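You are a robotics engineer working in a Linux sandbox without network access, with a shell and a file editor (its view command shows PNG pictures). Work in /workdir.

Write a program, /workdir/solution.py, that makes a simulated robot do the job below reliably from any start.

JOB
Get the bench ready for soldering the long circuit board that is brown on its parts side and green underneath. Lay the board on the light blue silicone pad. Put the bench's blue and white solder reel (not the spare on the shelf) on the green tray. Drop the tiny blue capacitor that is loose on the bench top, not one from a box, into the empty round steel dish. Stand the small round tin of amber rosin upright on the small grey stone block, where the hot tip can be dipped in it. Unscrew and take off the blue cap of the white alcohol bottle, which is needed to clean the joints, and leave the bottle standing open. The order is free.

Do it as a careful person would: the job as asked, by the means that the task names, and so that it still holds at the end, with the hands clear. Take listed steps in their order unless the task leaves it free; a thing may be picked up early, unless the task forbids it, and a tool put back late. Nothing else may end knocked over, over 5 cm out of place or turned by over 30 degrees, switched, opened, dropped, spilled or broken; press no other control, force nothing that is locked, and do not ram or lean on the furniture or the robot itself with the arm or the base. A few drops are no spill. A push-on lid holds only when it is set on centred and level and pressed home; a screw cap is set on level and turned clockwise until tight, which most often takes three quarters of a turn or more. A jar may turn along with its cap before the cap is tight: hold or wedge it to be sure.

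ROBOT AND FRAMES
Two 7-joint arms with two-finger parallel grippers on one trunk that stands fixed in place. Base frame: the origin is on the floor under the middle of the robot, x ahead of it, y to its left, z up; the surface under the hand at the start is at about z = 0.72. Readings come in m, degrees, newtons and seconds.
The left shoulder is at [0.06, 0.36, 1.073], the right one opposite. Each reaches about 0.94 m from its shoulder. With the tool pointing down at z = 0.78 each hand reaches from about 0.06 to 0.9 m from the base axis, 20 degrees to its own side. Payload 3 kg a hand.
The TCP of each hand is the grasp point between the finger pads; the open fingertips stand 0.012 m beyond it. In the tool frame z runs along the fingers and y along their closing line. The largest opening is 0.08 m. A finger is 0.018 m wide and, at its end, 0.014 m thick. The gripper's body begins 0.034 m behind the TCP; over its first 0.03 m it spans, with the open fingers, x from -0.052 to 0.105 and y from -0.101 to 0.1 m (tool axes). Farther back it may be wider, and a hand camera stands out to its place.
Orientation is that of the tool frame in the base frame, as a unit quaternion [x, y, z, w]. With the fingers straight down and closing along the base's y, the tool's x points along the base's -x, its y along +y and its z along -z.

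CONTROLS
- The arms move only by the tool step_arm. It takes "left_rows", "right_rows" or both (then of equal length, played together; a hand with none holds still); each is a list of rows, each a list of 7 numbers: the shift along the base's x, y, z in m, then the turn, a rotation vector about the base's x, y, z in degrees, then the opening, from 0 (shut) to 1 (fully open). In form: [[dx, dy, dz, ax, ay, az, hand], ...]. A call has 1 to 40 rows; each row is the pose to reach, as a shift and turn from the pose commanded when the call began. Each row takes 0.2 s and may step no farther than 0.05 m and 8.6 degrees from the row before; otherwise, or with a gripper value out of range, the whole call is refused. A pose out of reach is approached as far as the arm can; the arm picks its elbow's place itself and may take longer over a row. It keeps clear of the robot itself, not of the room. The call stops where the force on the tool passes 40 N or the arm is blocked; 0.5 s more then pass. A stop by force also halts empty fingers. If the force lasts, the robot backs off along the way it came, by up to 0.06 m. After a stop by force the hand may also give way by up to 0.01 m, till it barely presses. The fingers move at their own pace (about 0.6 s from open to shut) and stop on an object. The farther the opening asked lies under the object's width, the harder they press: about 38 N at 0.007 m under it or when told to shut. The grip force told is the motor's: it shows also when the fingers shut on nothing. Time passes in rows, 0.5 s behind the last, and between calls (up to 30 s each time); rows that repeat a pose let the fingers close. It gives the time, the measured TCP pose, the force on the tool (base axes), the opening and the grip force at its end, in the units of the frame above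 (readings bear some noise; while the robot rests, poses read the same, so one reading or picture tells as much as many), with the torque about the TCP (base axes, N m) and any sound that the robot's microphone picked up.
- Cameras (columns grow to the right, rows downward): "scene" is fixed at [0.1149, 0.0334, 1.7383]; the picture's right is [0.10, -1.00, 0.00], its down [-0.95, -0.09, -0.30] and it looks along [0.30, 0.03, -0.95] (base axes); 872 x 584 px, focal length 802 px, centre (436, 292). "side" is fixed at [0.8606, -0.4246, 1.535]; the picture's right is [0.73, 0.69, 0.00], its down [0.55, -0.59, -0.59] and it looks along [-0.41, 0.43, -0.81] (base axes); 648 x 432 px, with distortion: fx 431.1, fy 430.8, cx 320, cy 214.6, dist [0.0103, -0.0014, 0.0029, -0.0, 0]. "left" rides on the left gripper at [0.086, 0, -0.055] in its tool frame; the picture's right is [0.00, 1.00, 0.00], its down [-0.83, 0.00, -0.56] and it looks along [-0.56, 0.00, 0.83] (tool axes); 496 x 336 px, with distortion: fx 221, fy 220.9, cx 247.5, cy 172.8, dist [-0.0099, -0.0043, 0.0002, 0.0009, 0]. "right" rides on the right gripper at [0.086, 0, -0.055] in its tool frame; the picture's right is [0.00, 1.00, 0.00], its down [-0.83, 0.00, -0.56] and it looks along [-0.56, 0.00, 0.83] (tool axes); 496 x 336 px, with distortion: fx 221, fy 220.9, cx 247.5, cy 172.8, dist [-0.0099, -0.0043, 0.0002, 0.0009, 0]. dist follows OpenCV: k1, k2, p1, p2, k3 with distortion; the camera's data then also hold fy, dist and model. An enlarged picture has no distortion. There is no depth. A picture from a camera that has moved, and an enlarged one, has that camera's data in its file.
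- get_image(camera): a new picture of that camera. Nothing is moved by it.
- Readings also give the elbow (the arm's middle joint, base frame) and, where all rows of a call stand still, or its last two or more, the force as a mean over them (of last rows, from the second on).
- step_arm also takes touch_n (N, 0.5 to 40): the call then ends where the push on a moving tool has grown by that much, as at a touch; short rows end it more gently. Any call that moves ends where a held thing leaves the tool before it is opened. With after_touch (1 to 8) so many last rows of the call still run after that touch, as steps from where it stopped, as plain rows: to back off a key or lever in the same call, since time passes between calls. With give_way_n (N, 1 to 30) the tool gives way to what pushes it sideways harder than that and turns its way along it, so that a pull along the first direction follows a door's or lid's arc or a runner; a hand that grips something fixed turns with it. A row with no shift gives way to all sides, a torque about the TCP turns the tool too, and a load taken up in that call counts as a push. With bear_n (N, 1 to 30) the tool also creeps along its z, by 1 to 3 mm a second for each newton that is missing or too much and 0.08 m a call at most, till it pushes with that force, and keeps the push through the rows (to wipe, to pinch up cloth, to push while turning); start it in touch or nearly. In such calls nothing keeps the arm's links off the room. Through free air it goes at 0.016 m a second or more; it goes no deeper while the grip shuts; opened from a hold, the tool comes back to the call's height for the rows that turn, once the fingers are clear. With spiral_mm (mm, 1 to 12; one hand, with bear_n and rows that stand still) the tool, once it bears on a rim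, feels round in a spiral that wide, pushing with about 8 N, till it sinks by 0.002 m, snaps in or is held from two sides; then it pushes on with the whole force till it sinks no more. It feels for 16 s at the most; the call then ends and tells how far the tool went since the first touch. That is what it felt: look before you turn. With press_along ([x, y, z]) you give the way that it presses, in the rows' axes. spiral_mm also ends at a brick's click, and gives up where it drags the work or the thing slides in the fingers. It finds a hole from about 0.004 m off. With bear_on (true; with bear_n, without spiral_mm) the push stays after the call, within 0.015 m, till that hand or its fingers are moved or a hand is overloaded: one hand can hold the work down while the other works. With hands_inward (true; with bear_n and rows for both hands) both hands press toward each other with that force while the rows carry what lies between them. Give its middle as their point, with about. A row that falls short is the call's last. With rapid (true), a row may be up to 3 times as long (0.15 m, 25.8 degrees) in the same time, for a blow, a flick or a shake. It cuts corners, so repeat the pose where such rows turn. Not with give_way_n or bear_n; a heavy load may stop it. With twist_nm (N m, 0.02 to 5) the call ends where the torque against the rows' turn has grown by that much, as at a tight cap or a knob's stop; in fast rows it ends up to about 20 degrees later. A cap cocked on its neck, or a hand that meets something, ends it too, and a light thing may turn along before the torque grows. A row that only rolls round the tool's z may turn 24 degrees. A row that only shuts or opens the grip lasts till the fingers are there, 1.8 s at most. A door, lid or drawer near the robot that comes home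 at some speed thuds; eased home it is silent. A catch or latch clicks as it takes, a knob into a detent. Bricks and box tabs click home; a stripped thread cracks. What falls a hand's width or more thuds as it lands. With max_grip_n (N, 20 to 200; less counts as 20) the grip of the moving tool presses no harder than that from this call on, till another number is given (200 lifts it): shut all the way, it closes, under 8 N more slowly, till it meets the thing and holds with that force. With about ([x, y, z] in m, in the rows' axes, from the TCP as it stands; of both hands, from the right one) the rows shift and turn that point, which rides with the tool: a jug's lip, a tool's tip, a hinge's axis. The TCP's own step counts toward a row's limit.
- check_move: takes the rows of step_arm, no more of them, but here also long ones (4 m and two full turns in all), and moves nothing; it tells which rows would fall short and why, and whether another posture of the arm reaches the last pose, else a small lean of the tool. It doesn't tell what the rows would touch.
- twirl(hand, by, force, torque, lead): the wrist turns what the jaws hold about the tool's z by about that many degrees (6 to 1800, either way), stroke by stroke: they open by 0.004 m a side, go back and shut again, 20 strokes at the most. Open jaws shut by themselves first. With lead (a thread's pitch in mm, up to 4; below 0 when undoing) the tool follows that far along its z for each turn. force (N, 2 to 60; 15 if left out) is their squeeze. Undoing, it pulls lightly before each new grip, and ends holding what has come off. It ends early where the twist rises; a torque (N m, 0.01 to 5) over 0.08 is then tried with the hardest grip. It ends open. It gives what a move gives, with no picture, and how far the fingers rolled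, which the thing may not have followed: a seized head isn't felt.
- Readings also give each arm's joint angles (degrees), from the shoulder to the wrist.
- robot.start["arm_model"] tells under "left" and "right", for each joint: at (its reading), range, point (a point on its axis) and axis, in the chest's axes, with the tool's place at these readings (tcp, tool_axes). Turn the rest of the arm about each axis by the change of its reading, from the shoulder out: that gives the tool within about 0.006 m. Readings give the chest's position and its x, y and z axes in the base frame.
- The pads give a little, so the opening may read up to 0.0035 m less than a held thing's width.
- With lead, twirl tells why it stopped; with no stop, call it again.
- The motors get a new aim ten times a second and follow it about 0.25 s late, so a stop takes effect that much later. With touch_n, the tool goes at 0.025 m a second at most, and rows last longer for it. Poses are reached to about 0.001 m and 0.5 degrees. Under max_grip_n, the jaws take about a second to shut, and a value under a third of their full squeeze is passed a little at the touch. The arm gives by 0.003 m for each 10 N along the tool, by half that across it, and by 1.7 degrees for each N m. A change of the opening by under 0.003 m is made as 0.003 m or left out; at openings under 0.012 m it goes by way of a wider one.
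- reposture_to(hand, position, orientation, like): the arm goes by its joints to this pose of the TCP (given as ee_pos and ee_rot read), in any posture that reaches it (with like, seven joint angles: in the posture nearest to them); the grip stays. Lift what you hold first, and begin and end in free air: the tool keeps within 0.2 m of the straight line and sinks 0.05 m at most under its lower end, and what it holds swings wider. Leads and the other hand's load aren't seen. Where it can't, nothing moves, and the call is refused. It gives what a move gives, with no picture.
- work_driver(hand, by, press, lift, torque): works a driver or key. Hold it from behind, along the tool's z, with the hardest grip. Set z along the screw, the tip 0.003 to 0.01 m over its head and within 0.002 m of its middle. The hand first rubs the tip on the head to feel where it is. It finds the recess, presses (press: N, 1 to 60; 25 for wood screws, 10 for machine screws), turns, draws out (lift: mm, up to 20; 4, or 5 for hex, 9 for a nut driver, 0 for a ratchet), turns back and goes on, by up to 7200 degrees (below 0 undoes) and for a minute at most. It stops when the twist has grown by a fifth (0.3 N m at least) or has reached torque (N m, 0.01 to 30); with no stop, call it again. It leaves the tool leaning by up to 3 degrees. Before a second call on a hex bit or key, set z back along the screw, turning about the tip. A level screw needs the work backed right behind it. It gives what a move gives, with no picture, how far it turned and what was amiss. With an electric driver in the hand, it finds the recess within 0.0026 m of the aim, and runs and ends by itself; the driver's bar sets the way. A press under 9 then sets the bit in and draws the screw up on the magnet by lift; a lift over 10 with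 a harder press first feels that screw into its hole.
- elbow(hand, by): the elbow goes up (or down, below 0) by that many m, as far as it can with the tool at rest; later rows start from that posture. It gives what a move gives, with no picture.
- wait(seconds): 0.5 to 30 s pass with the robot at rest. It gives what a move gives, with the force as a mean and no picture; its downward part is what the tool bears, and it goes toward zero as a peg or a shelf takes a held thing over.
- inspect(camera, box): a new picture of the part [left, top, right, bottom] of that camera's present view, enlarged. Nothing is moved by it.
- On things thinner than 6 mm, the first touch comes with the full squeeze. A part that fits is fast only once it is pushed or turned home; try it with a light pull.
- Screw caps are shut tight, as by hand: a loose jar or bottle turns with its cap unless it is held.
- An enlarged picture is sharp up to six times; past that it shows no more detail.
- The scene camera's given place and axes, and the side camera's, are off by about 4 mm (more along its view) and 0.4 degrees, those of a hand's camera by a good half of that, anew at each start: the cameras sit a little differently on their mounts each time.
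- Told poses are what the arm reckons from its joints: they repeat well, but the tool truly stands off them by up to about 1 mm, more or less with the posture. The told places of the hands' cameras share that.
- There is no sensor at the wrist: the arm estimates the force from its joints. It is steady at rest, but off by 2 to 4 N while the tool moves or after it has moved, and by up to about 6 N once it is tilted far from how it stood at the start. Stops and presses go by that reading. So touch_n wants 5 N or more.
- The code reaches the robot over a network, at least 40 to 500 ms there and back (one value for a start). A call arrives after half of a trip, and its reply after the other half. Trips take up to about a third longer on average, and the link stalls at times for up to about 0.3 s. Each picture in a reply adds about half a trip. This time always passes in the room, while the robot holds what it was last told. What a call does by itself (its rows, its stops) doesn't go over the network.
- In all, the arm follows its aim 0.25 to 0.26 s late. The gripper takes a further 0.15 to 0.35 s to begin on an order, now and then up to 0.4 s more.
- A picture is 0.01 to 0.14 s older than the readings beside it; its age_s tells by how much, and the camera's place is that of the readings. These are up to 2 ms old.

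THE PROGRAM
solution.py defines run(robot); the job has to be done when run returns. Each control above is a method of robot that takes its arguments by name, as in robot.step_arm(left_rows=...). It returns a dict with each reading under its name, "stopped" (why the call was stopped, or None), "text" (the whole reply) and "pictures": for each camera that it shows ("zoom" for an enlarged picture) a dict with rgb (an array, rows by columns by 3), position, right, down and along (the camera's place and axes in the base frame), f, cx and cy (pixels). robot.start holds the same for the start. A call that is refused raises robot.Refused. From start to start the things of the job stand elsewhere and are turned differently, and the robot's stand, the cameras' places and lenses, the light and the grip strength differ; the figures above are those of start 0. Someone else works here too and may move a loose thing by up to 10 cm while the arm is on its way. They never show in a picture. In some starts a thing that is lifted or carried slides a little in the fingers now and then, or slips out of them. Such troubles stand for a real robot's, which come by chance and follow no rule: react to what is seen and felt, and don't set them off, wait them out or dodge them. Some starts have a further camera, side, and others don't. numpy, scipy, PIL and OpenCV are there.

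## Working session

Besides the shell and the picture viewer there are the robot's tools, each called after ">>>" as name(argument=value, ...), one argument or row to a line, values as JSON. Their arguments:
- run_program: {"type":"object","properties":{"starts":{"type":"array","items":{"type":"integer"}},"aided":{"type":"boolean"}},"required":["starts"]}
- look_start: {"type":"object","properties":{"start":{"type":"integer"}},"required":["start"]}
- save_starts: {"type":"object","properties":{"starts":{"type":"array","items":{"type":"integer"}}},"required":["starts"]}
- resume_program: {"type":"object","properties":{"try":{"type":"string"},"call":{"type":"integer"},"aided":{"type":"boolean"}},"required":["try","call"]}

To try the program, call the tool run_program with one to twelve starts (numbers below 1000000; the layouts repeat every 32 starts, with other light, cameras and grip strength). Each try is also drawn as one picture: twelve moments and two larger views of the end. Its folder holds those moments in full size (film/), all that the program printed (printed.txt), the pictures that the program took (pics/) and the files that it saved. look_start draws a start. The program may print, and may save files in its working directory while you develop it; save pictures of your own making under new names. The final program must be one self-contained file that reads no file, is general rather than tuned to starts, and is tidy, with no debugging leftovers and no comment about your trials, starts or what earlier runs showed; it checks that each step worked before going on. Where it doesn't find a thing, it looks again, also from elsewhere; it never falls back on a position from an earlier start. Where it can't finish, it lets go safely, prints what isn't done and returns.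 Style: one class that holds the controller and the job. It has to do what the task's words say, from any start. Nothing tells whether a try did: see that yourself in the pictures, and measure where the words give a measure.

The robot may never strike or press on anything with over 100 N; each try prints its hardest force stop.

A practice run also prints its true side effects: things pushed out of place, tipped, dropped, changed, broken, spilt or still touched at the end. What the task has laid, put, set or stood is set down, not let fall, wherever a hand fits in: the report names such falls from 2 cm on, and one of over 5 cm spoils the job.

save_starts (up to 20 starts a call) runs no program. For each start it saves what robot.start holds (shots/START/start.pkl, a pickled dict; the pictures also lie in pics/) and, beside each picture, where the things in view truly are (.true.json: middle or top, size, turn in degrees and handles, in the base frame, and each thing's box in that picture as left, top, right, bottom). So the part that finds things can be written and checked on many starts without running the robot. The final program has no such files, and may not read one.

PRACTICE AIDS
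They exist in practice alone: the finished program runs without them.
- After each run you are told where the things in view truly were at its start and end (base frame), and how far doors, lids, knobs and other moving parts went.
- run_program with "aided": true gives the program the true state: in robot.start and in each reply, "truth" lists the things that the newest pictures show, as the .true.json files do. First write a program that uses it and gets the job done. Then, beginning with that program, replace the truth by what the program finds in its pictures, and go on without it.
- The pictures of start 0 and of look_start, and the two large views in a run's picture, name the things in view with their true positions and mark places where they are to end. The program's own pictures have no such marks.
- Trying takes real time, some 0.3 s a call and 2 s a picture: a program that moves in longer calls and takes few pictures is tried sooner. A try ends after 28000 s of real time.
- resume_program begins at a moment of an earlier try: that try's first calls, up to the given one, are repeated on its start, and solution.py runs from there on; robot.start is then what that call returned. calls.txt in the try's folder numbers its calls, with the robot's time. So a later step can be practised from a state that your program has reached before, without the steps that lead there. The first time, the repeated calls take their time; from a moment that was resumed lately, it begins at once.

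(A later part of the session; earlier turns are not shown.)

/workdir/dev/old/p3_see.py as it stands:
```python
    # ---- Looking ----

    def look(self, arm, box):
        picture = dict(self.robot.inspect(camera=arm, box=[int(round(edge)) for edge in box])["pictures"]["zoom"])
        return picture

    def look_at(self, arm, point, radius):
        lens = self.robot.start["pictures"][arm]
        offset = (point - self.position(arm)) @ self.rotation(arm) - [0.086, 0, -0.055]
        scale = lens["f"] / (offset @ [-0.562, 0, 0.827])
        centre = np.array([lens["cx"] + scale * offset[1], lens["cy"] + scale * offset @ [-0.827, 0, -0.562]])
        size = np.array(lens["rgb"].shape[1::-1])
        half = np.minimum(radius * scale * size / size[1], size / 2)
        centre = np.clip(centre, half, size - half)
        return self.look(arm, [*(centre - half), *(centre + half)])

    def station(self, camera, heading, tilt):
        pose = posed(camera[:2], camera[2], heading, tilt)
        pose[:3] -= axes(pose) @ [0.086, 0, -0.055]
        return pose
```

```bash
cd /workdir; cat dev/p1_head.py dev/p2_ctrl.py
```

```text
"""Gets the bench ready for soldering: four things are put in place and the alcohol bottle is opened.

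Lengths are in metres and angles in degrees. A tool pose is the array [x, y, z, heading, tilt]: the heading
is the way the hand's camera looks, and the tilt raises the camera's side from fingers-down to level.
A thing is known by its middle (xy), its turn (yaw) and the height of its foot over the bench.
"""
from copy import copy
from itertools import product
from types import SimpleNamespace

import cv2
import numpy as np
from scipy import ndimage
from scipy.optimize import least_squares
from scipy.spatial.transform import Rotation

SIDES = {"left": 1, "right": -1}
OTHER = {"left": "right", "right": "left"}
FULL_OPENING = 0.08
CAMERA_PLACE = np.array([0.086, 0.0, -0.055])
CAMERA_AXES = np.array([[0.0, 1.0, 0.0], [-0.827, 0.0, -0.562], [-0.562, 0.0, 0.827]])

BENCH = 0.72
CRUISE = 1.0
HOVER = 0.085
LIFT = 0.027
CLEARANCE = 0.013
HEADINGS = np.arange(-180.0, 180.0, 15.0)
ATTEMPTS = 8
HANDOVER_MARK = -14.0

# The middle and the half sizes of the part of the bench that the hands reach.
MIDDLE = (0.62, 0.0)
WORKSPACE = (MIDDLE, (0.38, 0.58))

# Poses of the left hand, mirrored for the right one: out of the way, and for looking over the bench.
PARK = (0.33, 0.60, 1.10, 0, 0)
STATIONS = [(0.60, 0.29, 1.14, -90, 0), (0.72, 0.24, 1.14, 0, 5), (0.48, 0.12, 1.12, 0, 20), (0.54, 0.28, 1.14, 75, 5)]

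# Half sizes (one number for a round thing) and heights.
SHAPES = {
    "reel": ((0.0225,), 0.020),
    "tray": ((0.083, 0.062), 0.015),
    "tin": ((0.020,), 0.024),
    "block": ((0.020, 0.018), 0.014),
    "capacitor": ((0.005,), 0.0115),
    "dish": ((0.040,), 0.033),
    "board": ((0.088, 0.025), 0.016),
    "pad": ((0.045, 0.031), 0.008),
    "bottle": ((0.026,), 0.125),
    "cap": ((0.015,), 0.014),
}

# How thick the walls of the hollow things are.
WALLS = {"dish": 0.005, "tray": 0.010}

# For each thing to carry: where it goes, how high it rests there, how far off the middle it may be, and
# where it is held (ahead of the goal, to its left, over it) so that the camera sees the goal past it.
GOALS = {
    "board": SimpleNamespace(name="pad", rest=0.008, leeway=0.018, lookouts=[(0, 0.095, 0.03), (0, -0.095, 0.03)]),
    "reel": SimpleNamespace(name="tray", rest=0.002, leeway=0.028, lookouts=[(0.015, 0, 0.04)]),
    "tin": SimpleNamespace(name="block", rest=0.014, leeway=0.007,
                           lookouts=[(0.052, 0, 0.014), (0.03, 0.05, 0.014), (0.03, -0.05, 0.014)]),
    "capacitor": SimpleNamespace(name="dish", rest=0.005, leeway=0.030, lookouts=[(0.015, 0, 0.044)]),
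}

# How far over a thing's foot the fingertips end, how much higher they may be stopped if nothing is in
# their way, and the openings before the grip and at the release.
GRIPS = {
    "reel": SimpleNamespace(tips=0.002, slack=0.006, before=0.060, after=0.058),
    "tin": SimpleNamespace(tips=0.004, slack=0.007, before=0.055, after=0.052),
    "capacitor": SimpleNamespace(tips=0.002, slack=0.003, before=0.024, after=0.018),
    "board": SimpleNamespace(tips=0.0, slack=0.0025, before=0.062, after=0.060),
    "cap": SimpleNamespace(tips=0.0, slack=0.003, before=0.046, after=0.042),
}

# The bottle is held from the side while the other hand, leaning away from the holder, turns the cap.
CAP_SEAT = 0.111
CAP_ALONG = -0.0035
HOLD_HEIGHT = 0.065
HOLD_TILT = 85.0
STAND_OFF = 0.06
TURN_TILT = 30.0
HALF_STROKE = 40.0

# A colour is one or more boxes in three tones, given by their ends: red over blue, green over both, and
# brightness. The tones are logarithms, in a picture that is balanced so that the bench has WOOD's colour.
WOOD = np.array([130, 102, 78])
COLOURS = {
    "wood": [(0.30, 0.75, -0.07, 0.10, -0.75, 0.6)],
    "green": [(-1.3, -0.2, 0.22, 1.0, -1.0, 0.3)],
    "light blue": [(-0.46, -0.11, -0.01, 0.14, -0.25, 0.9)],
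    "brown": [(0.8, 2.3, -0.12, 0.42, -0.6, 0.6), (0.08, 0.9, -0.12, 0.03, 0.2, 0.9)],
    "label": [(-1.0, 0.14, -0.1, 0.5, -0.15, 0.9)],
    "cyan": [(-1.2, -0.15, 0.08, 0.6, -0.3, 0.9)],
    "steel": [(-0.1, 0.33, -0.08, 0.09, -1.6, 0.9)],
    "amber": [(0.55, 1.1, -0.02, 0.14, 0.2, 0.9), (0.66, 1.1, 0.0, 0.14, -0.15, 0.9), (0.2, 0.7, -0.02, 0.1, 0.35, 0.9)],
    "grey": [(-0.1, 0.22, -0.07, 0.07, -0.6, 0.28)],
    "navy": [(-1.6, -0.12, -0.3, 0.04, -1.5, 0.3)],
    "silver": [(-0.6, 0.18, -0.14, 0.07, -0.5, 0.9)],
    "blue": [(-1.3, -0.45, -0.14, 0.1, -0.3, 0.7)],
    "white": [(-0.14, 0.22, -0.08, 0.08, -0.15, 0.9)],
}

# The looks of each thing from above. A look has the height of the face, its edges, and bands (colour, from,
# to, the share of that colour which rules the thing out, the share which fits it fully). Edges and bands are
# placed by their distance outside the thing's outline. The capacitor's second look is that of it lying.
LOOKS = {
    "reel": [(0.020, [0, -0.0135], [("label", -1, -0.015, 1, 0), ("label", -0.012, -0.002, 0, 1),
                                    ("label", 0.001, 0.008, 1, 0)])],
    "tray": [(0.015, [0], [("green", -1, -0.003, 0, 1), ("green", 0.004, 0.016, 1, 0)])],
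    "tin": [(0.0235, [0, -0.0025], [("amber", -1, -0.005, 0, 0.8), ("amber", 0, 0.006, 1, 0.1)])],
    "block": [(0.014, [0], [("grey", -1, -0.002, 0, 1), ("wood", 0.003, 0.012, 0, 0.9)])],
    "capacitor": [(0.0115, [0], [("silver", -1, -0.0015, 0, 1), ("navy", -0.001, 0.002, -0.05, 0.1),
                                 ("navy", 0.007, 0.014, 0.12, 0.03), ("ground", 0.005, 0.014, 0.1, 0.75)]),
                  (0.0055, [0.0005], [("navy or silver", -1, -0.0005, 0, 0.9), ("navy", -1, -0.0015, 0.05, 0.45),
                                      ("navy", 0.007, 0.014, 0.12, 0.03), ("ground", 0.005, 0.014, 0.1, 0.75)])],
    "dish": [(0.033, [0], [("steel", -1, -0.002, 0, 0.9), ("wood", 0.002, 0.012, 0, 0.9)])],
    "board": [(0.003, [0], [("brown", -1, -0.001, 0, 0.8), ("brown", 0.002, 0.012, 1, 0)])],
    "pad": [(0.008, [0], [("light blue", -0.005, -0.001, 0, 0.3), ("light blue or brown", -1, -0.002, 0, 0.8),
                          ("light blue", 0.003, 0.012, 1, 0)])],
    "bottle": [(0.097, [0], [("white", -0.01, -0.001, 0, 0.9), ("white", 0.002, 0.01, 1, 0.3)])],
    "cap": [(0.014, [0], [("blue", -1, -0.001, 0, 1), ("blue", 0.002, 0.008, 1, 0)])],
}


def axes(poses):
    """The tool's rotation matrices at these poses."""
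    poses = np.asarray(poses, float)
    angles = (poses[..., 3:] + [0, 180]).reshape(-1, 2)
    return Rotation.from_euler("ZY", angles, degrees=True).as_matrix().reshape(poses.shape[:-1] + (3, 3))


def posed(xy, z, heading, tilt):
    xy = np.asarray(xy, float)
    return np.stack(np.broadcast_arrays(xy[..., 0], xy[..., 1], z, heading, tilt), -1)


def mirrored(pose, arm):
    return np.array(pose, float) * [1, SIDES[arm], 1, SIDES[arm], 1]


def raised(poses, by):
    return poses + np.array([0, 0, by, 0, 0])


def at_height(poses, z):
    return raised(poses * [1, 1, 0, 1, 1], z)


def backed(poses, by):
    """The poses drawn back along the fingers."""
    out = np.array(poses, float)
    out[..., :3] -= by * axes(poses)[..., 2]
    return out


def squeezed(name):
    """An opening that holds a thing with the full force, yet keeps the fingers from dragging it if it slips."""
    return 2 * SHAPES[name][0][-1] - 0.01


def grasp_pose(name, xy, foot, heading, tilt, along):
    """Where the tool stands to hold a thing `along` from its middle. A tilted tool holds it far out between
    the pads, which adds to the reach."""
    lean = np.radians(tilt)
    height = BENCH + foot + GRIPS[name].tips + 0.009 * np.sin(lean) + 0.012 * np.cos(lean)
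    return posed(xy + (along + 0.01 * np.sin(lean)) * direction(heading), height, heading, tilt)


def legs(start, waypoints, pace):
    """Poses along straight legs through the waypoints, one for each row."""
    poses = [start]
    for waypoint in waypoints:
        change = waypoint - poses[-1]
        count = max(np.linalg.norm(change[:3]) / pace, np.linalg.norm(change[3:]) / 7.5, 1)
        poses.extend(np.linspace(poses[-1], waypoint, int(np.ceil(count)) + 1)[1:])
    return np.array(poses[1:])


def detours(start, end):
    """Ways of three straight legs between two poses: bent to either side, and turning early, evenly or late."""
    asides = (0, 0.03, -0.03, 0.07, -0.07, 0.12, -0.12, 0.19, -0.19)
    across = np.append(direction(bearing(end - start) + 90), [0, 0, 0])
    ways = []
    for first, second, turned in product(asides, asides, ((0.2, 0.8), (0, 1), (1, 1), (0, 0))):
        shares = np.array([[0] * 5, [0.2, 0.2, 0.2, turned[0], 1], [0.8, 0.8, 0.8, turned[1], 1], [1] * 5])
        corners = start + shares * (end - start) + np.outer([0, first, second, 0], across)
        ways.append([np.interp(np.arange(49), [0, 14, 34, 48], column) for column in corners.T])
    return np.swapaxes(ways, 1, 2)


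def thinned(way):
    """As few poses of a way as its rows need."""
    kept = [way[0]]
    for pose, following in zip(way[1:], way[2:]):
        if np.linalg.norm(following[:3] - kept[-1][:3]) > 0.03 or abs(following[3] - kept[-1][3]) > 7.5:
            kept.append(pose)
    return kept + [way[-1]]


def carried(poses, points):
    """Level points, given as ahead of the tool and to its left, for each of the poses."""
    ahead, left = direction(poses[..., None, 3]), direction(poses[..., None, 3] + 90)
    return poses[..., None, :2] + points[:, :1] * ahead + points[:, 1:2] * left


def underside(points):
    """The lowest of the points over each square centimetre."""
    points = points[np.argsort(points[:, 2])]
    return points[np.unique(np.round(points[:, :2], 2), axis=0, return_index=True)[1]]


def direction(angle):
    return np.stack([np.cos(np.radians(angle)), np.sin(np.radians(angle))], -1)


def bearing(way):
    return np.degrees(np.arctan2(way[1], way[0]))


def wrapped(angle, period=360.0):
    return (angle + period / 2) % period - period / 2


def box_points(low, high, step=0.012):
    """Points on the faces of a box."""
    lines = [np.linspace(a, b, int(np.ceil((b - a) / step)) + 1) for a, b in zip(low, high)]
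    points = np.stack(np.meshgrid(*lines), -1).reshape(-1, 3)
    return points[((points == low) | (points == high)).any(1)]


def face_point(name, thing):
    return np.append(thing.xy, BENCH + thing.foot + LOOKS[name][0][0])


def outline_distance(name, thing, xy):
    """Signed level distance from the outline of a thing."""
    half = np.array(SHAPES[name][0])
    offset = xy - thing.xy
    if len(half) == 1:
        return np.linalg.norm(offset, axis=-1) - half[0]
    over = np.abs(offset @ direction([thing.yaw, thing.yaw + 90]).T) - half
    return np.linalg.norm(np.maximum(over, 0), axis=-1) + np.minimum(over.max(-1), 0)


def solid_distance(name, thing, xy):
    """Signed level distance from a thing or, if it is hollow, from its wall."""
    distance = outline_distance(name, thing, xy)
    return np.maximum(distance, -distance - WALLS.get(name, 1.0))


def outline_points(name, margin=0.0):
    """Points round a thing, in its own axes."""
    half = np.array(SHAPES[name][0]) + margin
    if len(half) == 1:
        return half * direction(HEADINGS)
    corners = half * np.array([[1, 1], [-1, 1], [-1, -1], [1, -1]])
    return np.linspace(corners, np.roll(corners, 1, 0), 12, endpoint=False).reshape(-1, 2)


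def level_grid(centre, half, cell):
    """A level grid of square cells; its rows run along x and its columns along y."""
    count = np.ceil(np.broadcast_to(half, 2) / cell).astype(int)
    return SimpleNamespace(origin=np.asarray(centre) - count * cell, cell=cell, shape=tuple(2 * count + 1))


def cell_centres(grid):
    return grid.origin + grid.cell * np.moveaxis(np.indices(grid.shape), 0, -1)


def signed_distance(mask, grid):
    """A function that gives the distance of level points from the marked cells, below zero within them."""
    distance = grid.cell * (ndimage.distance_transform_edt(~mask) - ndimage.distance_transform_edt(mask))
    return lambda xy: ndimage.map_coordinates(
        distance, np.moveaxis((xy - grid.origin) / grid.cell, -1, 0), order=1, mode="nearest")


def as_view(camera, picture):
    """A picture with its geometry and a mask of the pixels that count."""
    lens = np.array([[picture["f"], 0, picture["cx"] - 0.5], [0, picture["f"], picture["cy"] - 0.5], [0, 0, 1]])
    return SimpleNamespace(
        camera=camera, rgb=picture["rgb"], clear=np.ones(picture["rgb"].shape[:2], np.uint8), lens=lens,
        place=np.array(picture["position"]), axes=np.array([picture[way] for way in ("right", "down", "along")]))


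def colour_share(picture, colour):
    """How far, from 0 to 1, each pixel of a balanced picture has the colour."""
    red, green, blue = np.moveaxis(picture, -1, 0)
    tones = (red - blue, green - (red + blue) / 2, np.maximum(np.maximum(red, green), blue))
    share = 0
    for box in (box for part in colour.split(" or ") for box in COLOURS[part]):
        inside = 1
        for tone, low, high, softness in zip(tones, box[::2], box[1::2], (0.12, 0.05, 0.2)):
            inside = np.minimum(inside, 0.5 + np.minimum(tone - low, high - tone) / softness)
        share = np.maximum(share, inside)
    return share


def edge_field(picture, faint):
    """Edges as vectors at twice the angle of their normal, of length 1 where the slope is far over `faint`."""
    by_x, by_y = (cv2.Sobel(picture, -1, *order, scale=1 / 8) for order in ((0, 1), (1, 0)))
    xx, yy, xy = ((a * b) @ np.full(3, 1 / 3, np.float32) for a, b in ((by_x, by_x), (by_y, by_y), (by_x, by_y)))
    strength = xx + yy + faint ** 2
    return [(xx - yy) / strength, 2 * xy / strength]


def correlated(layer, kernel):
    return cv2.filter2D(layer, -1, kernel.astype(np.float32), borderType=cv2.BORDER_CONSTANT)


class BenchJob:
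    """The controller of both arms and the job that they do."""

    def __init__(self, robot):
        self.robot = robot
        self.reading = robot.start
        self.chain = {arm: self.read_chain(arm) for arm in SIDES}
        self.command = {arm: (self.position(arm), self.rotation(arm)) for arm in SIDES}
        self.opening = {arm: self.width(arm) for arm in SIDES}
        self.cameras = robot.start["pictures"]
        self.mount = {camera: np.zeros(6) for camera in self.cameras}
        self.balance = {camera: self.wood_balance([as_view(camera, picture)])
                        for camera, picture in self.cameras.items() if camera not in SIDES}
        self.things = {}
        self.clutter = []
        self.bare = self.inland = None
        self.load = None
        self.failed = []
        self.missed = []
        self.surveys = 0
        self.uncapped = False

    # ---- Readings ----

    def position(self, arm):
        return np.array(self.reading[arm + "_ee_pos"])

    def rotation(self, arm):
        return Rotation.from_quat(self.reading[arm + "_ee_rot"]).as_matrix()

    def pose(self, arm, near=0.0):
        """The measured pose, with the heading counted within half a turn of `near`."""
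        frame = self.rotation(arm)
        heading = bearing([frame[1, 1], -frame[0, 1]])
        return np.array([*self.position(arm), near + wrapped(heading - near), bearing([-frame[2, 2], frame[2, 0]])])

    def joints(self, arm):
        return np.radians(self.reading[arm + "_joint angles"])

    def width(self, arm):
        return self.reading[arm + "_gripper_width"]

    def holds(self, arm, name):
        return -0.005 < self.width(arm) - 2 * SHAPES[name][0][-1] < 0.004 and self.reading[arm + "_finger_force"] > 8

    def loaded(self):
        """Whether the thing that was picked up is still between the fingers, once they have come to rest."""
        if self.load and not self.holds(self.load.arm, self.load.name):
            self.reading = self.robot.wait(seconds=1.0)
            if self.width(self.load.arm) < squeezed(self.load.name) + 0.003:
                self.load = None
        return self.load is not None

    # ---- Kinematics ----

    def read_chain(self, arm):
        model = self.robot.start["arm_model"][arm]
        chest = np.array(self.robot.start["chest position"])
        axis = np.array(model["axis"])
        axis /= np.linalg.norm(axis, axis=1, keepdims=True)
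        limits = np.radians(model["range"])
        limits[3, 0] = np.radians(27)  # The arm is fully stretched here.
        return SimpleNamespace(
            at=np.radians(model["at"]), limits=limits, point=model["point"] + chest, axis=axis,
            cross=np.array([np.cross(np.eye(3), a) for a in axis]), tcp=model["tcp"] + chest,
            frame=Rotation.from_matrix(np.transpose(model["tool_axes"])).as_matrix())

    def forward(self, arm, joints):
        """For rows of joint angles: the TCP, the tool's axes, and each joint's point and axis."""
        chain = self.chain[arm]
        turn, shift = np.tile(np.eye(3), (len(joints), 1, 1)), np.zeros((len(joints), 3))
        points, hinges = [], []
        for i, cross in enumerate(chain.cross):
            points.append(turn @ chain.point[i] + shift)
            hinges.append(turn @ chain.axis[i])
            angle = (joints[:, i] - chain.at[i])[:, None, None]
            turn = turn @ (np.eye(3) + np.sin(angle) * cross + (1 - np.cos(angle)) * (cross @ cross))
            shift = points[-1] - turn @ chain.point[i]
        return turn @ chain.tcp + shift, turn @ chain.frame, np.stack(points, 1), np.stack(hinges, 1)

    def inverse(self, arm, poses, joints):
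        """Joint angles for the poses, from the given ones on and without rolling the upper arm, and the ease
        of each: the degrees left to the nearest joint limit, or minus the millimetres by which it misses."""
        low, high = self.chain[arm].limits.T
        frames = axes(poses)
        for _ in range(40):
            tcp, frame, points, hinges = self.forward(arm, joints)
            twist = Rotation.from_matrix(frames @ frame.swapaxes(1, 2)).as_rotvec()
            error = np.hstack([poses[:, :3] - tcp, 0.25 * twist])
            effects = np.concatenate([np.cross(hinges, tcp[:, None] - points), 0.25 * hinges], 2)
            effects[:, 2] = 0
            normal = effects.swapaxes(1, 2) @ effects + 1e-4 * np.eye(6)
            step = (effects @ np.linalg.solve(normal, error[..., None]))[..., 0]
            joints = np.clip(joints + step / np.maximum(1, np.abs(step).max(1, keepdims=True) / 0.4), low, high)
        missed = 1000 * np.linalg.norm(error, axis=1)
        spare = np.degrees(np.minimum(joints - low, high - joints).min(1))
        spare = np.minimum(spare, 60 + 2 * poses[:, 4] - np.degrees(np.abs(joints[:, 4])))  # No flipped wrist.
        return joints, np.where(missed < 1, spare, -missed)

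    def postures(self, arm, poses):
        """The easiest elbow-up posture for each pose, and its ease."""
        chain = self.chain[arm]
        seeds = np.radians([[0, 25, 0, 115, roll, 60, spin] for roll in (-70, 0, 70) for spin in (-150, -45, 60)])
        wrist = backed(poses, 0.2)[:, :2] - chain.point[0, :2]
        joints = np.tile(seeds, (len(poses), 1))
        joints[:, 0] = np.repeat(np.arctan2(wrist[:, 1], wrist[:, 0]) * chain.axis[0, 2], len(seeds))
        joints, ease = self.inverse(arm, np.repeat(poses, len(seeds), 0), joints)
        best = ease.reshape(len(poses), -1).argmax(1) + len(seeds) * np.arange(len(poses))
        return joints[best], ease[best]

    def descents(self, arm, poses, stand_off):
        """For poses at the bench that are come to from above: the postures there and aloft, and their ease."""
        low, ease = self.postures(arm, poses)
        aloft, ease_aloft = self.inverse(arm, at_height(backed(poses, stand_off), CRUISE), low)
        return low, aloft, np.minimum(ease, ease_aloft)

    def heading_change(self, arm, start, end):
        """How far, and which way round, the heading turns between two postures."""
        frames = self.forward(arm, np.linspace(start, end, 12))[1]
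        heading = np.unwrap(np.arctan2(-frames[:, 0, 1], frames[:, 1, 1]))
        return np.degrees(heading[-1] - heading[0])

    def spin(self, arm, turns):
        """The changes of the joint angles that turn the heading by so much with the last joint alone."""
        chain = self.chain[arm]
        return np.outer(np.radians(turns), np.eye(7)[6]) * -np.sign(chain.axis[6] @ chain.frame[:, 2])

    # ---- Free space ----

    @staticmethod
    def hand_points(poses, opening):
        """Points on the fingers, the gripper's body, its camera and the wrist at each pose."""
        half = opening / 2
        finger = np.vstack([box_points([-0.009, half - 0.004, -0.006], [0.009, half + 0.014, 0.012], 0.006),
                            box_points([-0.011, half + 0.010, -0.034], [0.011, half + 0.027, -0.018])])
        wrist = [[*(0.045 * way), z] for way in direction(HEADINGS) for z in np.arange(-0.107, -0.26, -0.025)]
        points = np.vstack([
            finger, finger * [1, -1, 1], wrist,
            box_points([-0.020, -0.103, -0.112], [0.020, 0.103, -0.034], 0.016),
            box_points([-0.053, -0.016, -0.081], [-0.028, 0.016, -0.045]),
            box_points([0.030, -0.005, -0.090], [0.077, 0.005, -0.070], 0.02),
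            box_points([0.077, -0.013, -0.081], [0.110, 0.013, -0.048]),
            box_points([-0.036, -0.090, -0.150], [0.036, 0.090, -0.110], 0.025)])
        return poses[..., None, :3] + points @ axes(poses).swapaxes(-1, -2)

    @staticmethod
    def load_points(name, poses, along):
        """Points round the foot of a thing that is held at each of these poses, which share one tilt."""
        tool = grasp_pose(name, np.zeros(2), 0, 0, poses[..., 4].mean(), along)
        xy = carried(poses, outline_points(name) - tool[:2])
        return posed(xy, poses[..., None, 2] - tool[2] + BENCH, 0, 0)[..., :3]

    def arm_balls(self, arm, joints):
        """Centres of balls of 0.055 m radius that cover the wrist, the forearm and the elbow."""
        tcp, frame, points, hinges = self.forward(arm, joints)
        wrist, forearm, across = points[:, 4], points[:, 3] - points[:, 4], SIDES[arm] * hinges[:, 5]
        balls = [wrist + share * forearm for share in (0, 0.4, 0.6, 0.8, 1)]
        balls += [wrist - 0.08 * across, wrist + 0.2 * forearm - 0.07 * across]
        return np.stack(balls + [tcp - back * frame[..., 2] for back in (0.16, 0.24)], 1)

    def arm_gap(self, joints):
        """For rows of joint angles of both arms: how far each arm stays from the other arm and its hand."""
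        least = 1.0
        for arm in SIDES:
            tcp, frame = self.forward(arm, joints[arm])[:2]
            ends = np.array([[0, 0.1, -0.07], [0, -0.1, -0.07], [0, 0.08, -0.13], [0, -0.08, -0.13], [0.1, 0, -0.065]])
            hand = tcp[:, None] + ends @ frame.swapaxes(1, 2)
            others = self.arm_balls(OTHER[arm], joints[OTHER[arm]])[:, None]
            for own, thickness in ((self.arm_balls(arm, joints[arm]), 0.15), (hand, 0.085)):
                least = np.minimum(least, np.linalg.norm(own[:, :, None] - others, axis=-1).min((1, 2)) - thickness)
        return least

    def obstacles(self, xy, skip):
        """For the things, the clutter and the robot's own stand: how far beside it each level point is, its
        height, and how sure that height is."""
        found = [(solid_distance(name, thing, xy), thing.foot + SHAPES[name][1], 1.0)
                 for name, thing in self.things.items() if name in WALLS or name not in skip]
        return found + [(distance(xy), top, 0.3) for distance, top in self.clutter] + [(xy[..., 0] - 0.18, 0.04, 1.0)]

    def gap(self, points, skip=()):
        """The least distance of each set of points from the obstacles."""
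        height = points[..., 2] - BENCH
        least = np.ones(points.shape[:-2])
        for beside, top, sureness in self.obstacles(points[..., :2], skip):
            over = height - top
            distance = np.hypot(np.maximum(beside, 0), np.maximum(over, 0))
            least = np.minimum(least, (distance + sureness * np.minimum(np.maximum(beside, over), 0)).min(-1))
        return least

    # ---- Motion ----

    def resync(self, arm):
        self.command[arm] = (self.position(arm), self.rotation(arm))

    def play(self, arm, places, frames, **guard):
        """Plays a row for each place and orientation of the tool; False if the tool did not get through."""
        for first in range(0, len(places), 20):
            part = slice(first, first + 20)
            place, frame = self.command[arm]
            turns = Rotation.from_matrix(frames[part] @ frame.T).as_rotvec(degrees=True)
            rows = np.hstack([places[part] - place, turns])
            lead = int(max(np.linalg.norm(rows[0, :3]) / 0.049, np.linalg.norm(rows[0, 3:]) / 8.4))
            rows = np.vstack([np.linspace(0, rows[0], lead + 2)[1:-1], rows, rows[-1:]])
            hand = np.full((len(rows), 1), min(1.0, self.opening[arm] / FULL_OPENING))
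            self.reading = self.robot.step_arm(**{arm + "_rows": np.hstack([rows, hand]).tolist()}, **guard)
            place, frame = self.command[arm] = places[part][-1], frames[part][-1]
            arrived = (not self.reading["stopped"] and np.linalg.norm(self.position(arm) - place) < 0.01
                       and Rotation.from_matrix(self.rotation(arm) @ frame.T).magnitude() < np.radians(5))
            if not arrived or "out of reach" in self.reading["text"]:
                self.resync(arm)
            if not arrived:
                return False
        return True

    def move(self, arm, *waypoints, pace=0.03, **guard):
        """Takes the tool straight through the waypoints, by `pace` at most in a row."""
        poses = legs(self.pose(arm, waypoints[0][3]), waypoints, pace)
        return self.play(arm, poses[:, :3], axes(poses), **guard)

    def creep(self, arm, *waypoints):
        """A slow move that ends at a touch."""
        return self.move(arm, *waypoints, pace=0.01, touch_n=10)

    def feel_down(self, arm, pose, past=0.0):
        """Lowers the tool gently to `past` below the pose, or to a touch. Tells how far over the pose it ends."""
        for _ in range(3):
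            before = self.position(arm)[2]
            if self.move(arm, raised(pose, -past), pace=0.002, touch_n=5):
                break
            if self.position(arm)[2] < pose[2] + 0.0015 or self.position(arm)[2] > before - 0.0007:
                break
        return self.position(arm)[2] - pose[2]

    def grip(self, arm, opening, slowly=False):
        """Drives the fingers to an opening. Where their tips lie on the wood, they have to go slowly or they jolt."""
        self.opening[arm] = opening
        for _ in range(3):
            steps = 1 + slowly * int(abs(opening - self.width(arm)) / 0.0036)
            openings = np.linspace(self.width(arm), opening, steps + 1)[1:]
            rows = [[0, 0, 0, 0, 0, 0, width / FULL_OPENING] for width in (*np.repeat(openings, 2), opening)]
            self.reading = self.robot.step_arm(**{arm + "_rows": rows})
            if not self.reading["stopped"]:
                break
            self.resync(arm)

    def rise(self, arm):
        """Lifts the hand over everything on the bench."""
        if self.position(arm)[2] < CRUISE - 0.03:
            self.move(arm, at_height(self.pose(arm), CRUISE), pace=0.04)

    def sweep(self, arm, joints):
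        """Takes the hand the way it goes when all joints turn evenly, if that keeps clear of the other arm."""
        way = np.linspace(self.joints(arm), joints, 600)
        if self.arm_gap({arm: way[60::20], OTHER[arm]: self.joints(OTHER[arm])[None]}).min() < 0:
            return False
        places, frames = self.forward(arm, way)[:2]
        places[:, 2] = np.maximum(places[:, 2], min(places[0, 2], places[-1, 2]))
        turns = np.degrees(Rotation.from_matrix(frames[1:] @ frames[:-1].swapaxes(1, 2)).magnitude())
        rows = np.cumsum(np.maximum(np.linalg.norm(np.diff(places, axis=0), axis=1) / 0.03, turns / 7))
        keep = np.append(np.searchsorted(rows, np.arange(1, rows[-1])), -1)
        return self.play(arm, places[keep], frames[keep])

    def swing(self, arm, pose, joints=None):
        """Takes the empty hand to a pose high over the bench; False unless the arm ends in the posture meant."""
        self.rise(arm)
        if joints is None:
            joints = self.postures(arm, pose[None])[0][0]
        try:
            self.reading = self.robot.reposture_to(
                hand=arm, position=pose[:3].tolist(), like=np.degrees(joints).tolist(),
                orientation=Rotation.from_matrix(axes(pose)).as_quat().tolist())
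            self.resync(arm)
            arrived = not self.reading["stopped"]
        except self.robot.Refused:
            arrived = self.sweep(arm, joints)
        balls = self.arm_balls(arm, np.array([joints, self.joints(arm)]))
        return arrived and np.abs(balls[0] - balls[1]).max() < 0.12 and abs(joints[6] - self.joints(arm)[6]) < 1.5

    def parked(self, arm):
        return np.linalg.norm(self.position(arm) - mirrored(PARK, arm)[:3]) < 0.03

    def park(self, arm):
        if not self.parked(arm):
            self.swing(arm, mirrored(PARK, arm))
        return self.parked(arm)

    def approach(self, arm, pose, joints):
        """Brings the empty hand down to a pose from above, slowly from the height of the tallest thing on."""
        careful = at_height(pose, max(pose[2], BENCH + 0.135))
        return (self.swing(arm, at_height(pose, CRUISE), joints) and self.move(arm, careful) and self.undisturbed()
                and (careful[2] == pose[2] or self.creep(arm, pose)))
```

```bash
cd /workdir; cat dev/p3_see.py
```

```text
    # ---- Looking ----

    def look(self, camera, box):
        reply = self.robot.inspect(camera=camera, box=[int(edge) for edge in box])
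        return as_view(camera, reply["pictures"]["zoom"])

    def look_at(self, arm, point, radius):
        camera = self.cameras[arm]
        offset = CAMERA_AXES @ ((point - self.position(arm)) @ self.rotation(arm) - CAMERA_PLACE)
        size, scale = np.array(camera["rgb"].shape[1::-1]), camera["f"] / max(offset[2], 0.02)
        half = size * min(radius * scale / size[1], 0.5)
        centre = np.clip([camera["cx"], camera["cy"]] + scale * offset[:2], half, size - half)
        return self.look(arm, [*(centre - half), *(centre + half)])

    def optics(self, view):
        """The camera's place, put right for how it sits on its mount, and the matrix that projects from there."""
        mount = self.mount[view.camera]
        return view.place + mount[:3] @ view.axes, view.lens @ Rotation.from_rotvec(mount[3:]).as_matrix() @ view.axes

    def pixels(self, view, points):
        place, projection = self.optics(view)
        rays = (points - place) @ projection.T
        return rays[..., :2] / np.maximum(rays[..., 2:], 0.02)

    def without(self, views, name, thing):
        """The views with the pixels that a thing covers left out."""
        if thing is None:
            return views
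        outline = thing.xy + outline_points(name, 0.004) @ direction([thing.yaw, thing.yaw + 90])
        points = np.vstack([posed(outline, BENCH + z, 0, 0)[:, :3] for z in (0, thing.foot + SHAPES[name][1])])
        views = [copy(view) for view in views]
        for view in views:
            hull = cv2.convexHull(self.pixels(view, points).astype(np.int32))
            view.clear = cv2.fillConvexPoly(view.clear.copy(), hull, 0)
        return views

    def evidence(self, views, grid, height, colours):
        """Maps of what the views show in a level plane: how many see each cell, and their mean of the two
        parts of the edge field and of each colour."""
        layers = np.zeros((3 + len(colours), *grid.shape), np.float32)
        for view in views:
            place, projection = self.optics(view)
            corner = np.append(grid.origin, BENCH + height) - place
            warp = projection @ np.column_stack([[0, grid.cell, 0], [grid.cell, 0, 0], corner])
            seen = cv2.erode(cv2.warpPerspective(view.clear, warp, grid.shape[::-1], flags=cv2.WARP_INVERSE_MAP), None)
            left, top, width, depth = cv2.boundingRect(seen)
            if not width:
                continue
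            cells_per_pixel = -corner[2] / view.lens[0, 0] / grid.cell
            picture = np.log((view.rgb * self.balance[view.camera] + 8) / np.float32(WOOD[0] + 8))
            picture = cv2.warpPerspective(
                cv2.GaussianBlur(picture, (0, 0), max(0.6, 0.45 / cells_per_pixel)),
                warp @ [[1, 0, left], [0, 1, top], [0, 0, 1]], (width, depth),
                flags=cv2.WARP_INVERSE_MAP | cv2.INTER_LINEAR, borderMode=cv2.BORDER_REPLICATE)
            shown = [np.ones((depth, width)), *edge_field(picture, 0.03 / max(1, cells_per_pixel))]
            shown += [colour_share(picture, colour) for colour in colours]
            part = np.s_[..., top:top + depth, left:left + width]
            layers[part] += seen[part] * np.array(shown, np.float32)
        layers[1:] /= np.maximum(layers[0], 1)
        return layers

    def match(self, name, look, views, grid, foot, yaws, lenience):
        """For each cell of the grid: how well, from 0 to 1, the thing fits there, and at which of the yaws."""
        height, edges, bands = look
        colours = [band[0].replace("ground", "steel" if foot else "wood") for band in bands]
        seen, edge_x, edge_y, *layers = self.evidence(views, grid, foot + height, colours)
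        for layer, (*_, wrong, right) in zip(layers, bands):
            layer[:] = np.where(seen, (layer - wrong) / (right - wrong), 0.7)  # What is out of sight may well fit.
        around = cell_centres(level_grid([0, 0], np.linalg.norm(SHAPES[name][0]) + bands[-1][2], grid.cell))
        best, best_yaw = np.zeros(grid.shape), np.zeros(grid.shape)
        for yaw in yaws if len(SHAPES[name][0]) == 2 else [0.0]:
            distance = outline_distance(name, SimpleNamespace(xy=0, yaw=yaw), around)
            x, y = np.gradient(distance / grid.cell)
            line = sum(np.exp(-((distance - edge) / (0.8 * grid.cell)) ** 2) for edge in edges)
            line /= line.sum()
            fit = correlated(edge_x, line * (x * x - y * y)) + correlated(edge_y, line * 2 * x * y)
            for layer, (_, inner, outer, *_) in zip(layers, bands):
                band = (distance > inner) & (distance < outer)
                fit *= np.clip(correlated(layer, band / band.sum()), lenience, 1)
            best_yaw[fit > best] = yaw
            best = np.maximum(best, fit)
        return best, best_yaw

    def find(self, name, views, centre, half, foot=0.0, least=0.25, expected=None):
        """The thing at its best fit within `half` of the centre, or None if no fit there reaches `least`.
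        Where one look of it is expected under the hand, whose shade it may lie in, its colours count less and
        fits near the centre are preferred."""
        looks, lenience, pull = ([expected], 0.33, 8.0) if expected else (LOOKS[name], 0.0, 0.0)
        radius, cell = np.linalg.norm(SHAPES[name][0]), np.clip(SHAPES[name][0][-1] / 8, 0.0015, 0.004)
        step = np.degrees(2 * cell / radius)
        coarse = level_grid(centre, np.add(half, radius + 0.016), cell)
        places, found = cell_centres(coarse), []
        for look in looks:
            fits, yaws = self.match(name, look, views, coarse, foot, np.arange(0, 180, step), lenience)
            fits *= 1 - pull * np.linalg.norm(places - centre, axis=-1)
            fits[(np.abs(places - centre) > np.add(half, cell)).any(-1)] = 0
            peaks = np.argwhere((fits == ndimage.maximum_filter(fits, 9)) & (fits > max(least, fits.max()) / 3))
            for peak in sorted(map(tuple, peaks), key=lambda cell_index: -fits[cell_index])[:8]:
                fine = level_grid(places[peak], radius + 0.02, cell / 3)
                fit, yaw = self.match(name, look, views, fine, foot, yaws[peak] + step * np.linspace(-1, 1, 9), lenience)
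                fit *= 1 - pull * np.linalg.norm(cell_centres(fine) - centre, axis=-1)
                top = np.unravel_index(fit.argmax(), fit.shape)
                found.append(SimpleNamespace(xy=cell_centres(fine)[top], yaw=yaw[top], foot=foot, look=look, fit=fit[top]))
        thing = max((thing for thing in found if thing.fit > least), key=lambda thing: thing.fit, default=None)
        if thing and name == "reel":
            # The reel's yaw points to the cyan side of its label, where the end of the wire sticks out.
            label = level_grid(thing.xy, 0.016, 0.001)
            cyan = self.evidence(views, label, foot + SHAPES[name][1], ["cyan"])[3]
            thing.yaw = bearing((cyan[..., None] * (cell_centres(label) - thing.xy)).sum((0, 1)))
        return thing

    def excused(self, name):
        """Notes that a thing was missed. It counts as there if it was missed here before, and a survey has
        found it here since."""
        place = self.things[name].xy
        self.missed.append((name, place, self.surveys))
        return any(other == name and np.linalg.norm(xy - place) < 0.005 and surveys < self.surveys
                   for other, xy, surveys in self.missed)

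    def confirm(self, arm, name, within=None, adopt=True):
        """Whether a close look shows a thing where it was; with `adopt`, its place is taken from this look."""
        thing = self.things[name]
        view = self.look_at(arm, face_point(name, thing), SHAPES[name][0][0] + 0.03)
        found = self.find(name, [view], thing.xy, 0.025, thing.foot, least=0.11, expected=thing.look)
        if not found or np.linalg.norm(found.xy - thing.xy) > (within or max(0.01, SHAPES[name][0][0] / 4)):
            return self.excused(name)
        if adopt:
            self.things[name] = found
        return True

    def undisturbed(self):
        """False if a camera shows that a thing which is tall enough to be in the way has been moved."""
        unseen = {name: self.things[name] for name in ("cap", "dish") if name in self.things}
        for camera in self.balance:
            if not unseen:
                break
            view = self.look(camera, [0, 0, *self.cameras[camera]["rgb"].shape[1::-1]])
            for name, thing in list(unseen.items()):
                if found := self.find(name, [view], thing.xy, 0.12, thing.foot, least=0.33):
                    del unseen[name]
                    if np.linalg.norm(found.xy - thing.xy) > 0.025 and not self.excused(name):
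                        return False
        return True

    def recognise(self, views):
        """Finds all things anew. A goal that is hidden under its thing keeps the place where it was last seen."""
        found = {"cap": self.find("cap", views, *WORKSPACE, CAP_SEAT)}
        if found["cap"]:
            found["bottle"] = SimpleNamespace(xy=found["cap"].xy, yaw=0.0, foot=0.0)
        else:
            found["bottle"] = self.find("bottle", views, *WORKSPACE)
            found["cap"] = self.find("cap", views, *WORKSPACE)
        for name, thing in found.items():
            views = self.without(views, name, thing)
        for name, goal in GOALS.items():
            found[goal.name] = self.find(goal.name, views, *WORKSPACE)
            support = found[goal.name] or self.things.get(goal.name)
            on_top = support and self.find(name, views, support.xy, SHAPES[goal.name][0][0], goal.rest)
            if on_top and outline_distance(goal.name, support, on_top.xy) < 0:
                found[name], found[goal.name] = on_top, support
            else:
                found[name] = self.find(name, views, *WORKSPACE)
            views = self.without(views, name, found[name])
        self.things = {name: thing for name, thing in found.items() if thing}

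    def calibrate(self, views):
        """Finds how the cameras sit on their mounts, so that all views agree on where the things are."""
        names = [name for name in ("reel", "tin", "block", "capacitor", "dish", "pad", "cap") if name in self.things]
        marks = []
        for view, (index, name) in product(views, enumerate(names)):
            thing = self.things[name]
            found = self.find(name, [view], thing.xy, 0.008, thing.foot, least=0.55)
            if found:
                marks.append((view, index, face_point(name, thing), self.pixels(view, face_point(name, found))))

        def misfit(values):
            mounts, shifts = values[:12].reshape(2, 6), values[12:].reshape(-1, 2)
            self.mount.update(zip(SIDES, mounts))
            errors = [(self.pixels(view, point + [*shifts[index], 0]) - pixel) / 0.6
                      for view, index, point, pixel in marks]
            return np.concatenate([*errors, *(mounts / [0.002, 0.002, 0.003, 0.003, 0.003, 0.004]), values[12:] / 0.05])

        values = least_squares(misfit, np.zeros(12 + 2 * len(names)), x_scale=0.003, loss="soft_l1").x
        self.mount.update(zip(SIDES, values[:12].reshape(2, 6)))

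    def map_bench(self, views):
        """Maps the bench's edge, its bare wood, and the clutter on it: all is taken as low, what is broad as tall."""
        for name, thing in self.things.items():
            views = self.without(views, name, thing)
        grid = level_grid(WORKSPACE[0], np.add(WORKSPACE[1], 0.1), 0.002)
        seen, _, _, wood = self.evidence(views, grid, 0.003, ["wood"])
        parts = ndimage.label(ndimage.binary_opening(wood > 0.7, iterations=6))[0]
        broad = (parts > 0) & (np.bincount(parts.ravel())[parts] * grid.cell ** 2 > 0.008)
        front = cv2.findNonZero((broad & (cell_centres(grid)[..., 0] < 0.7)).astype(np.uint8))
        bench = np.logical_or.accumulate(cv2.fillConvexPoly(np.zeros(grid.shape), cv2.convexHull(front), 1) > 0)
        behind_edge = ndimage.binary_erosion(bench, iterations=8)
        clutter = ndimage.binary_opening(behind_edge & (seen > 0) & (wood < 0.5), np.ones((2, 2)))
        tall = ndimage.binary_opening(ndimage.binary_closing(clutter, iterations=2), iterations=6)
        tall = ndimage.binary_dilation(tall, iterations=6, mask=clutter)
        self.clutter = [(signed_distance(clutter, grid), 0.009), (signed_distance(tall, grid), 0.055)]
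        self.bare = signed_distance(~bench | (wood < 0.5), grid)
        self.inland = signed_distance(~bench, grid)

    def survey(self):
        """Looks over the bench with both hands, from somewhat other places each time."""
        shift = np.append(0.03 * direction(137.5 * self.surveys), [0, 0, 0])
        views = []
        for arm in sorted(SIDES, key=self.parked):
            if not (self.park(OTHER[arm]) or self.park(arm) and self.park(OTHER[arm])):
                continue
            rows, columns = self.cameras[arm]["rgb"].shape[:2]
            own = []
            for station in STATIONS:
                self.swing(arm, mirrored(station, arm) + shift)
                own += [self.look(arm, [left, 0, left + 2 * columns / 3, 2 * rows / 3]) for left in (0, columns / 3)]
            self.balance.setdefault(arm, self.wood_balance(own))
            views += own
        if views:
            if not self.surveys:
                self.recognise(views)
                self.calibrate(views)
            self.recognise(views)
            self.map_bench(views)
            self.surveys += 1

    def wood_balance(self, views):
        """The gains that give WOOD's colour to most of the bench in front of the robot."""
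        xy = cell_centres(level_grid([0.57, 0.0], [0.15, 0.3], 0.01)).reshape(-1, 2)
        colours = []
        for view in views:
            pixels = self.pixels(view, posed(xy, BENCH, 0, 0)[:, :3])
            column, row = pixels[((pixels > 0) & (pixels < view.clear.shape[::-1])).all(1)].astype(int).T
            colours.append(view.rgb[row, column])
        return (WOOD / np.median(np.vstack(colours), 0)).astype(np.float32)
```

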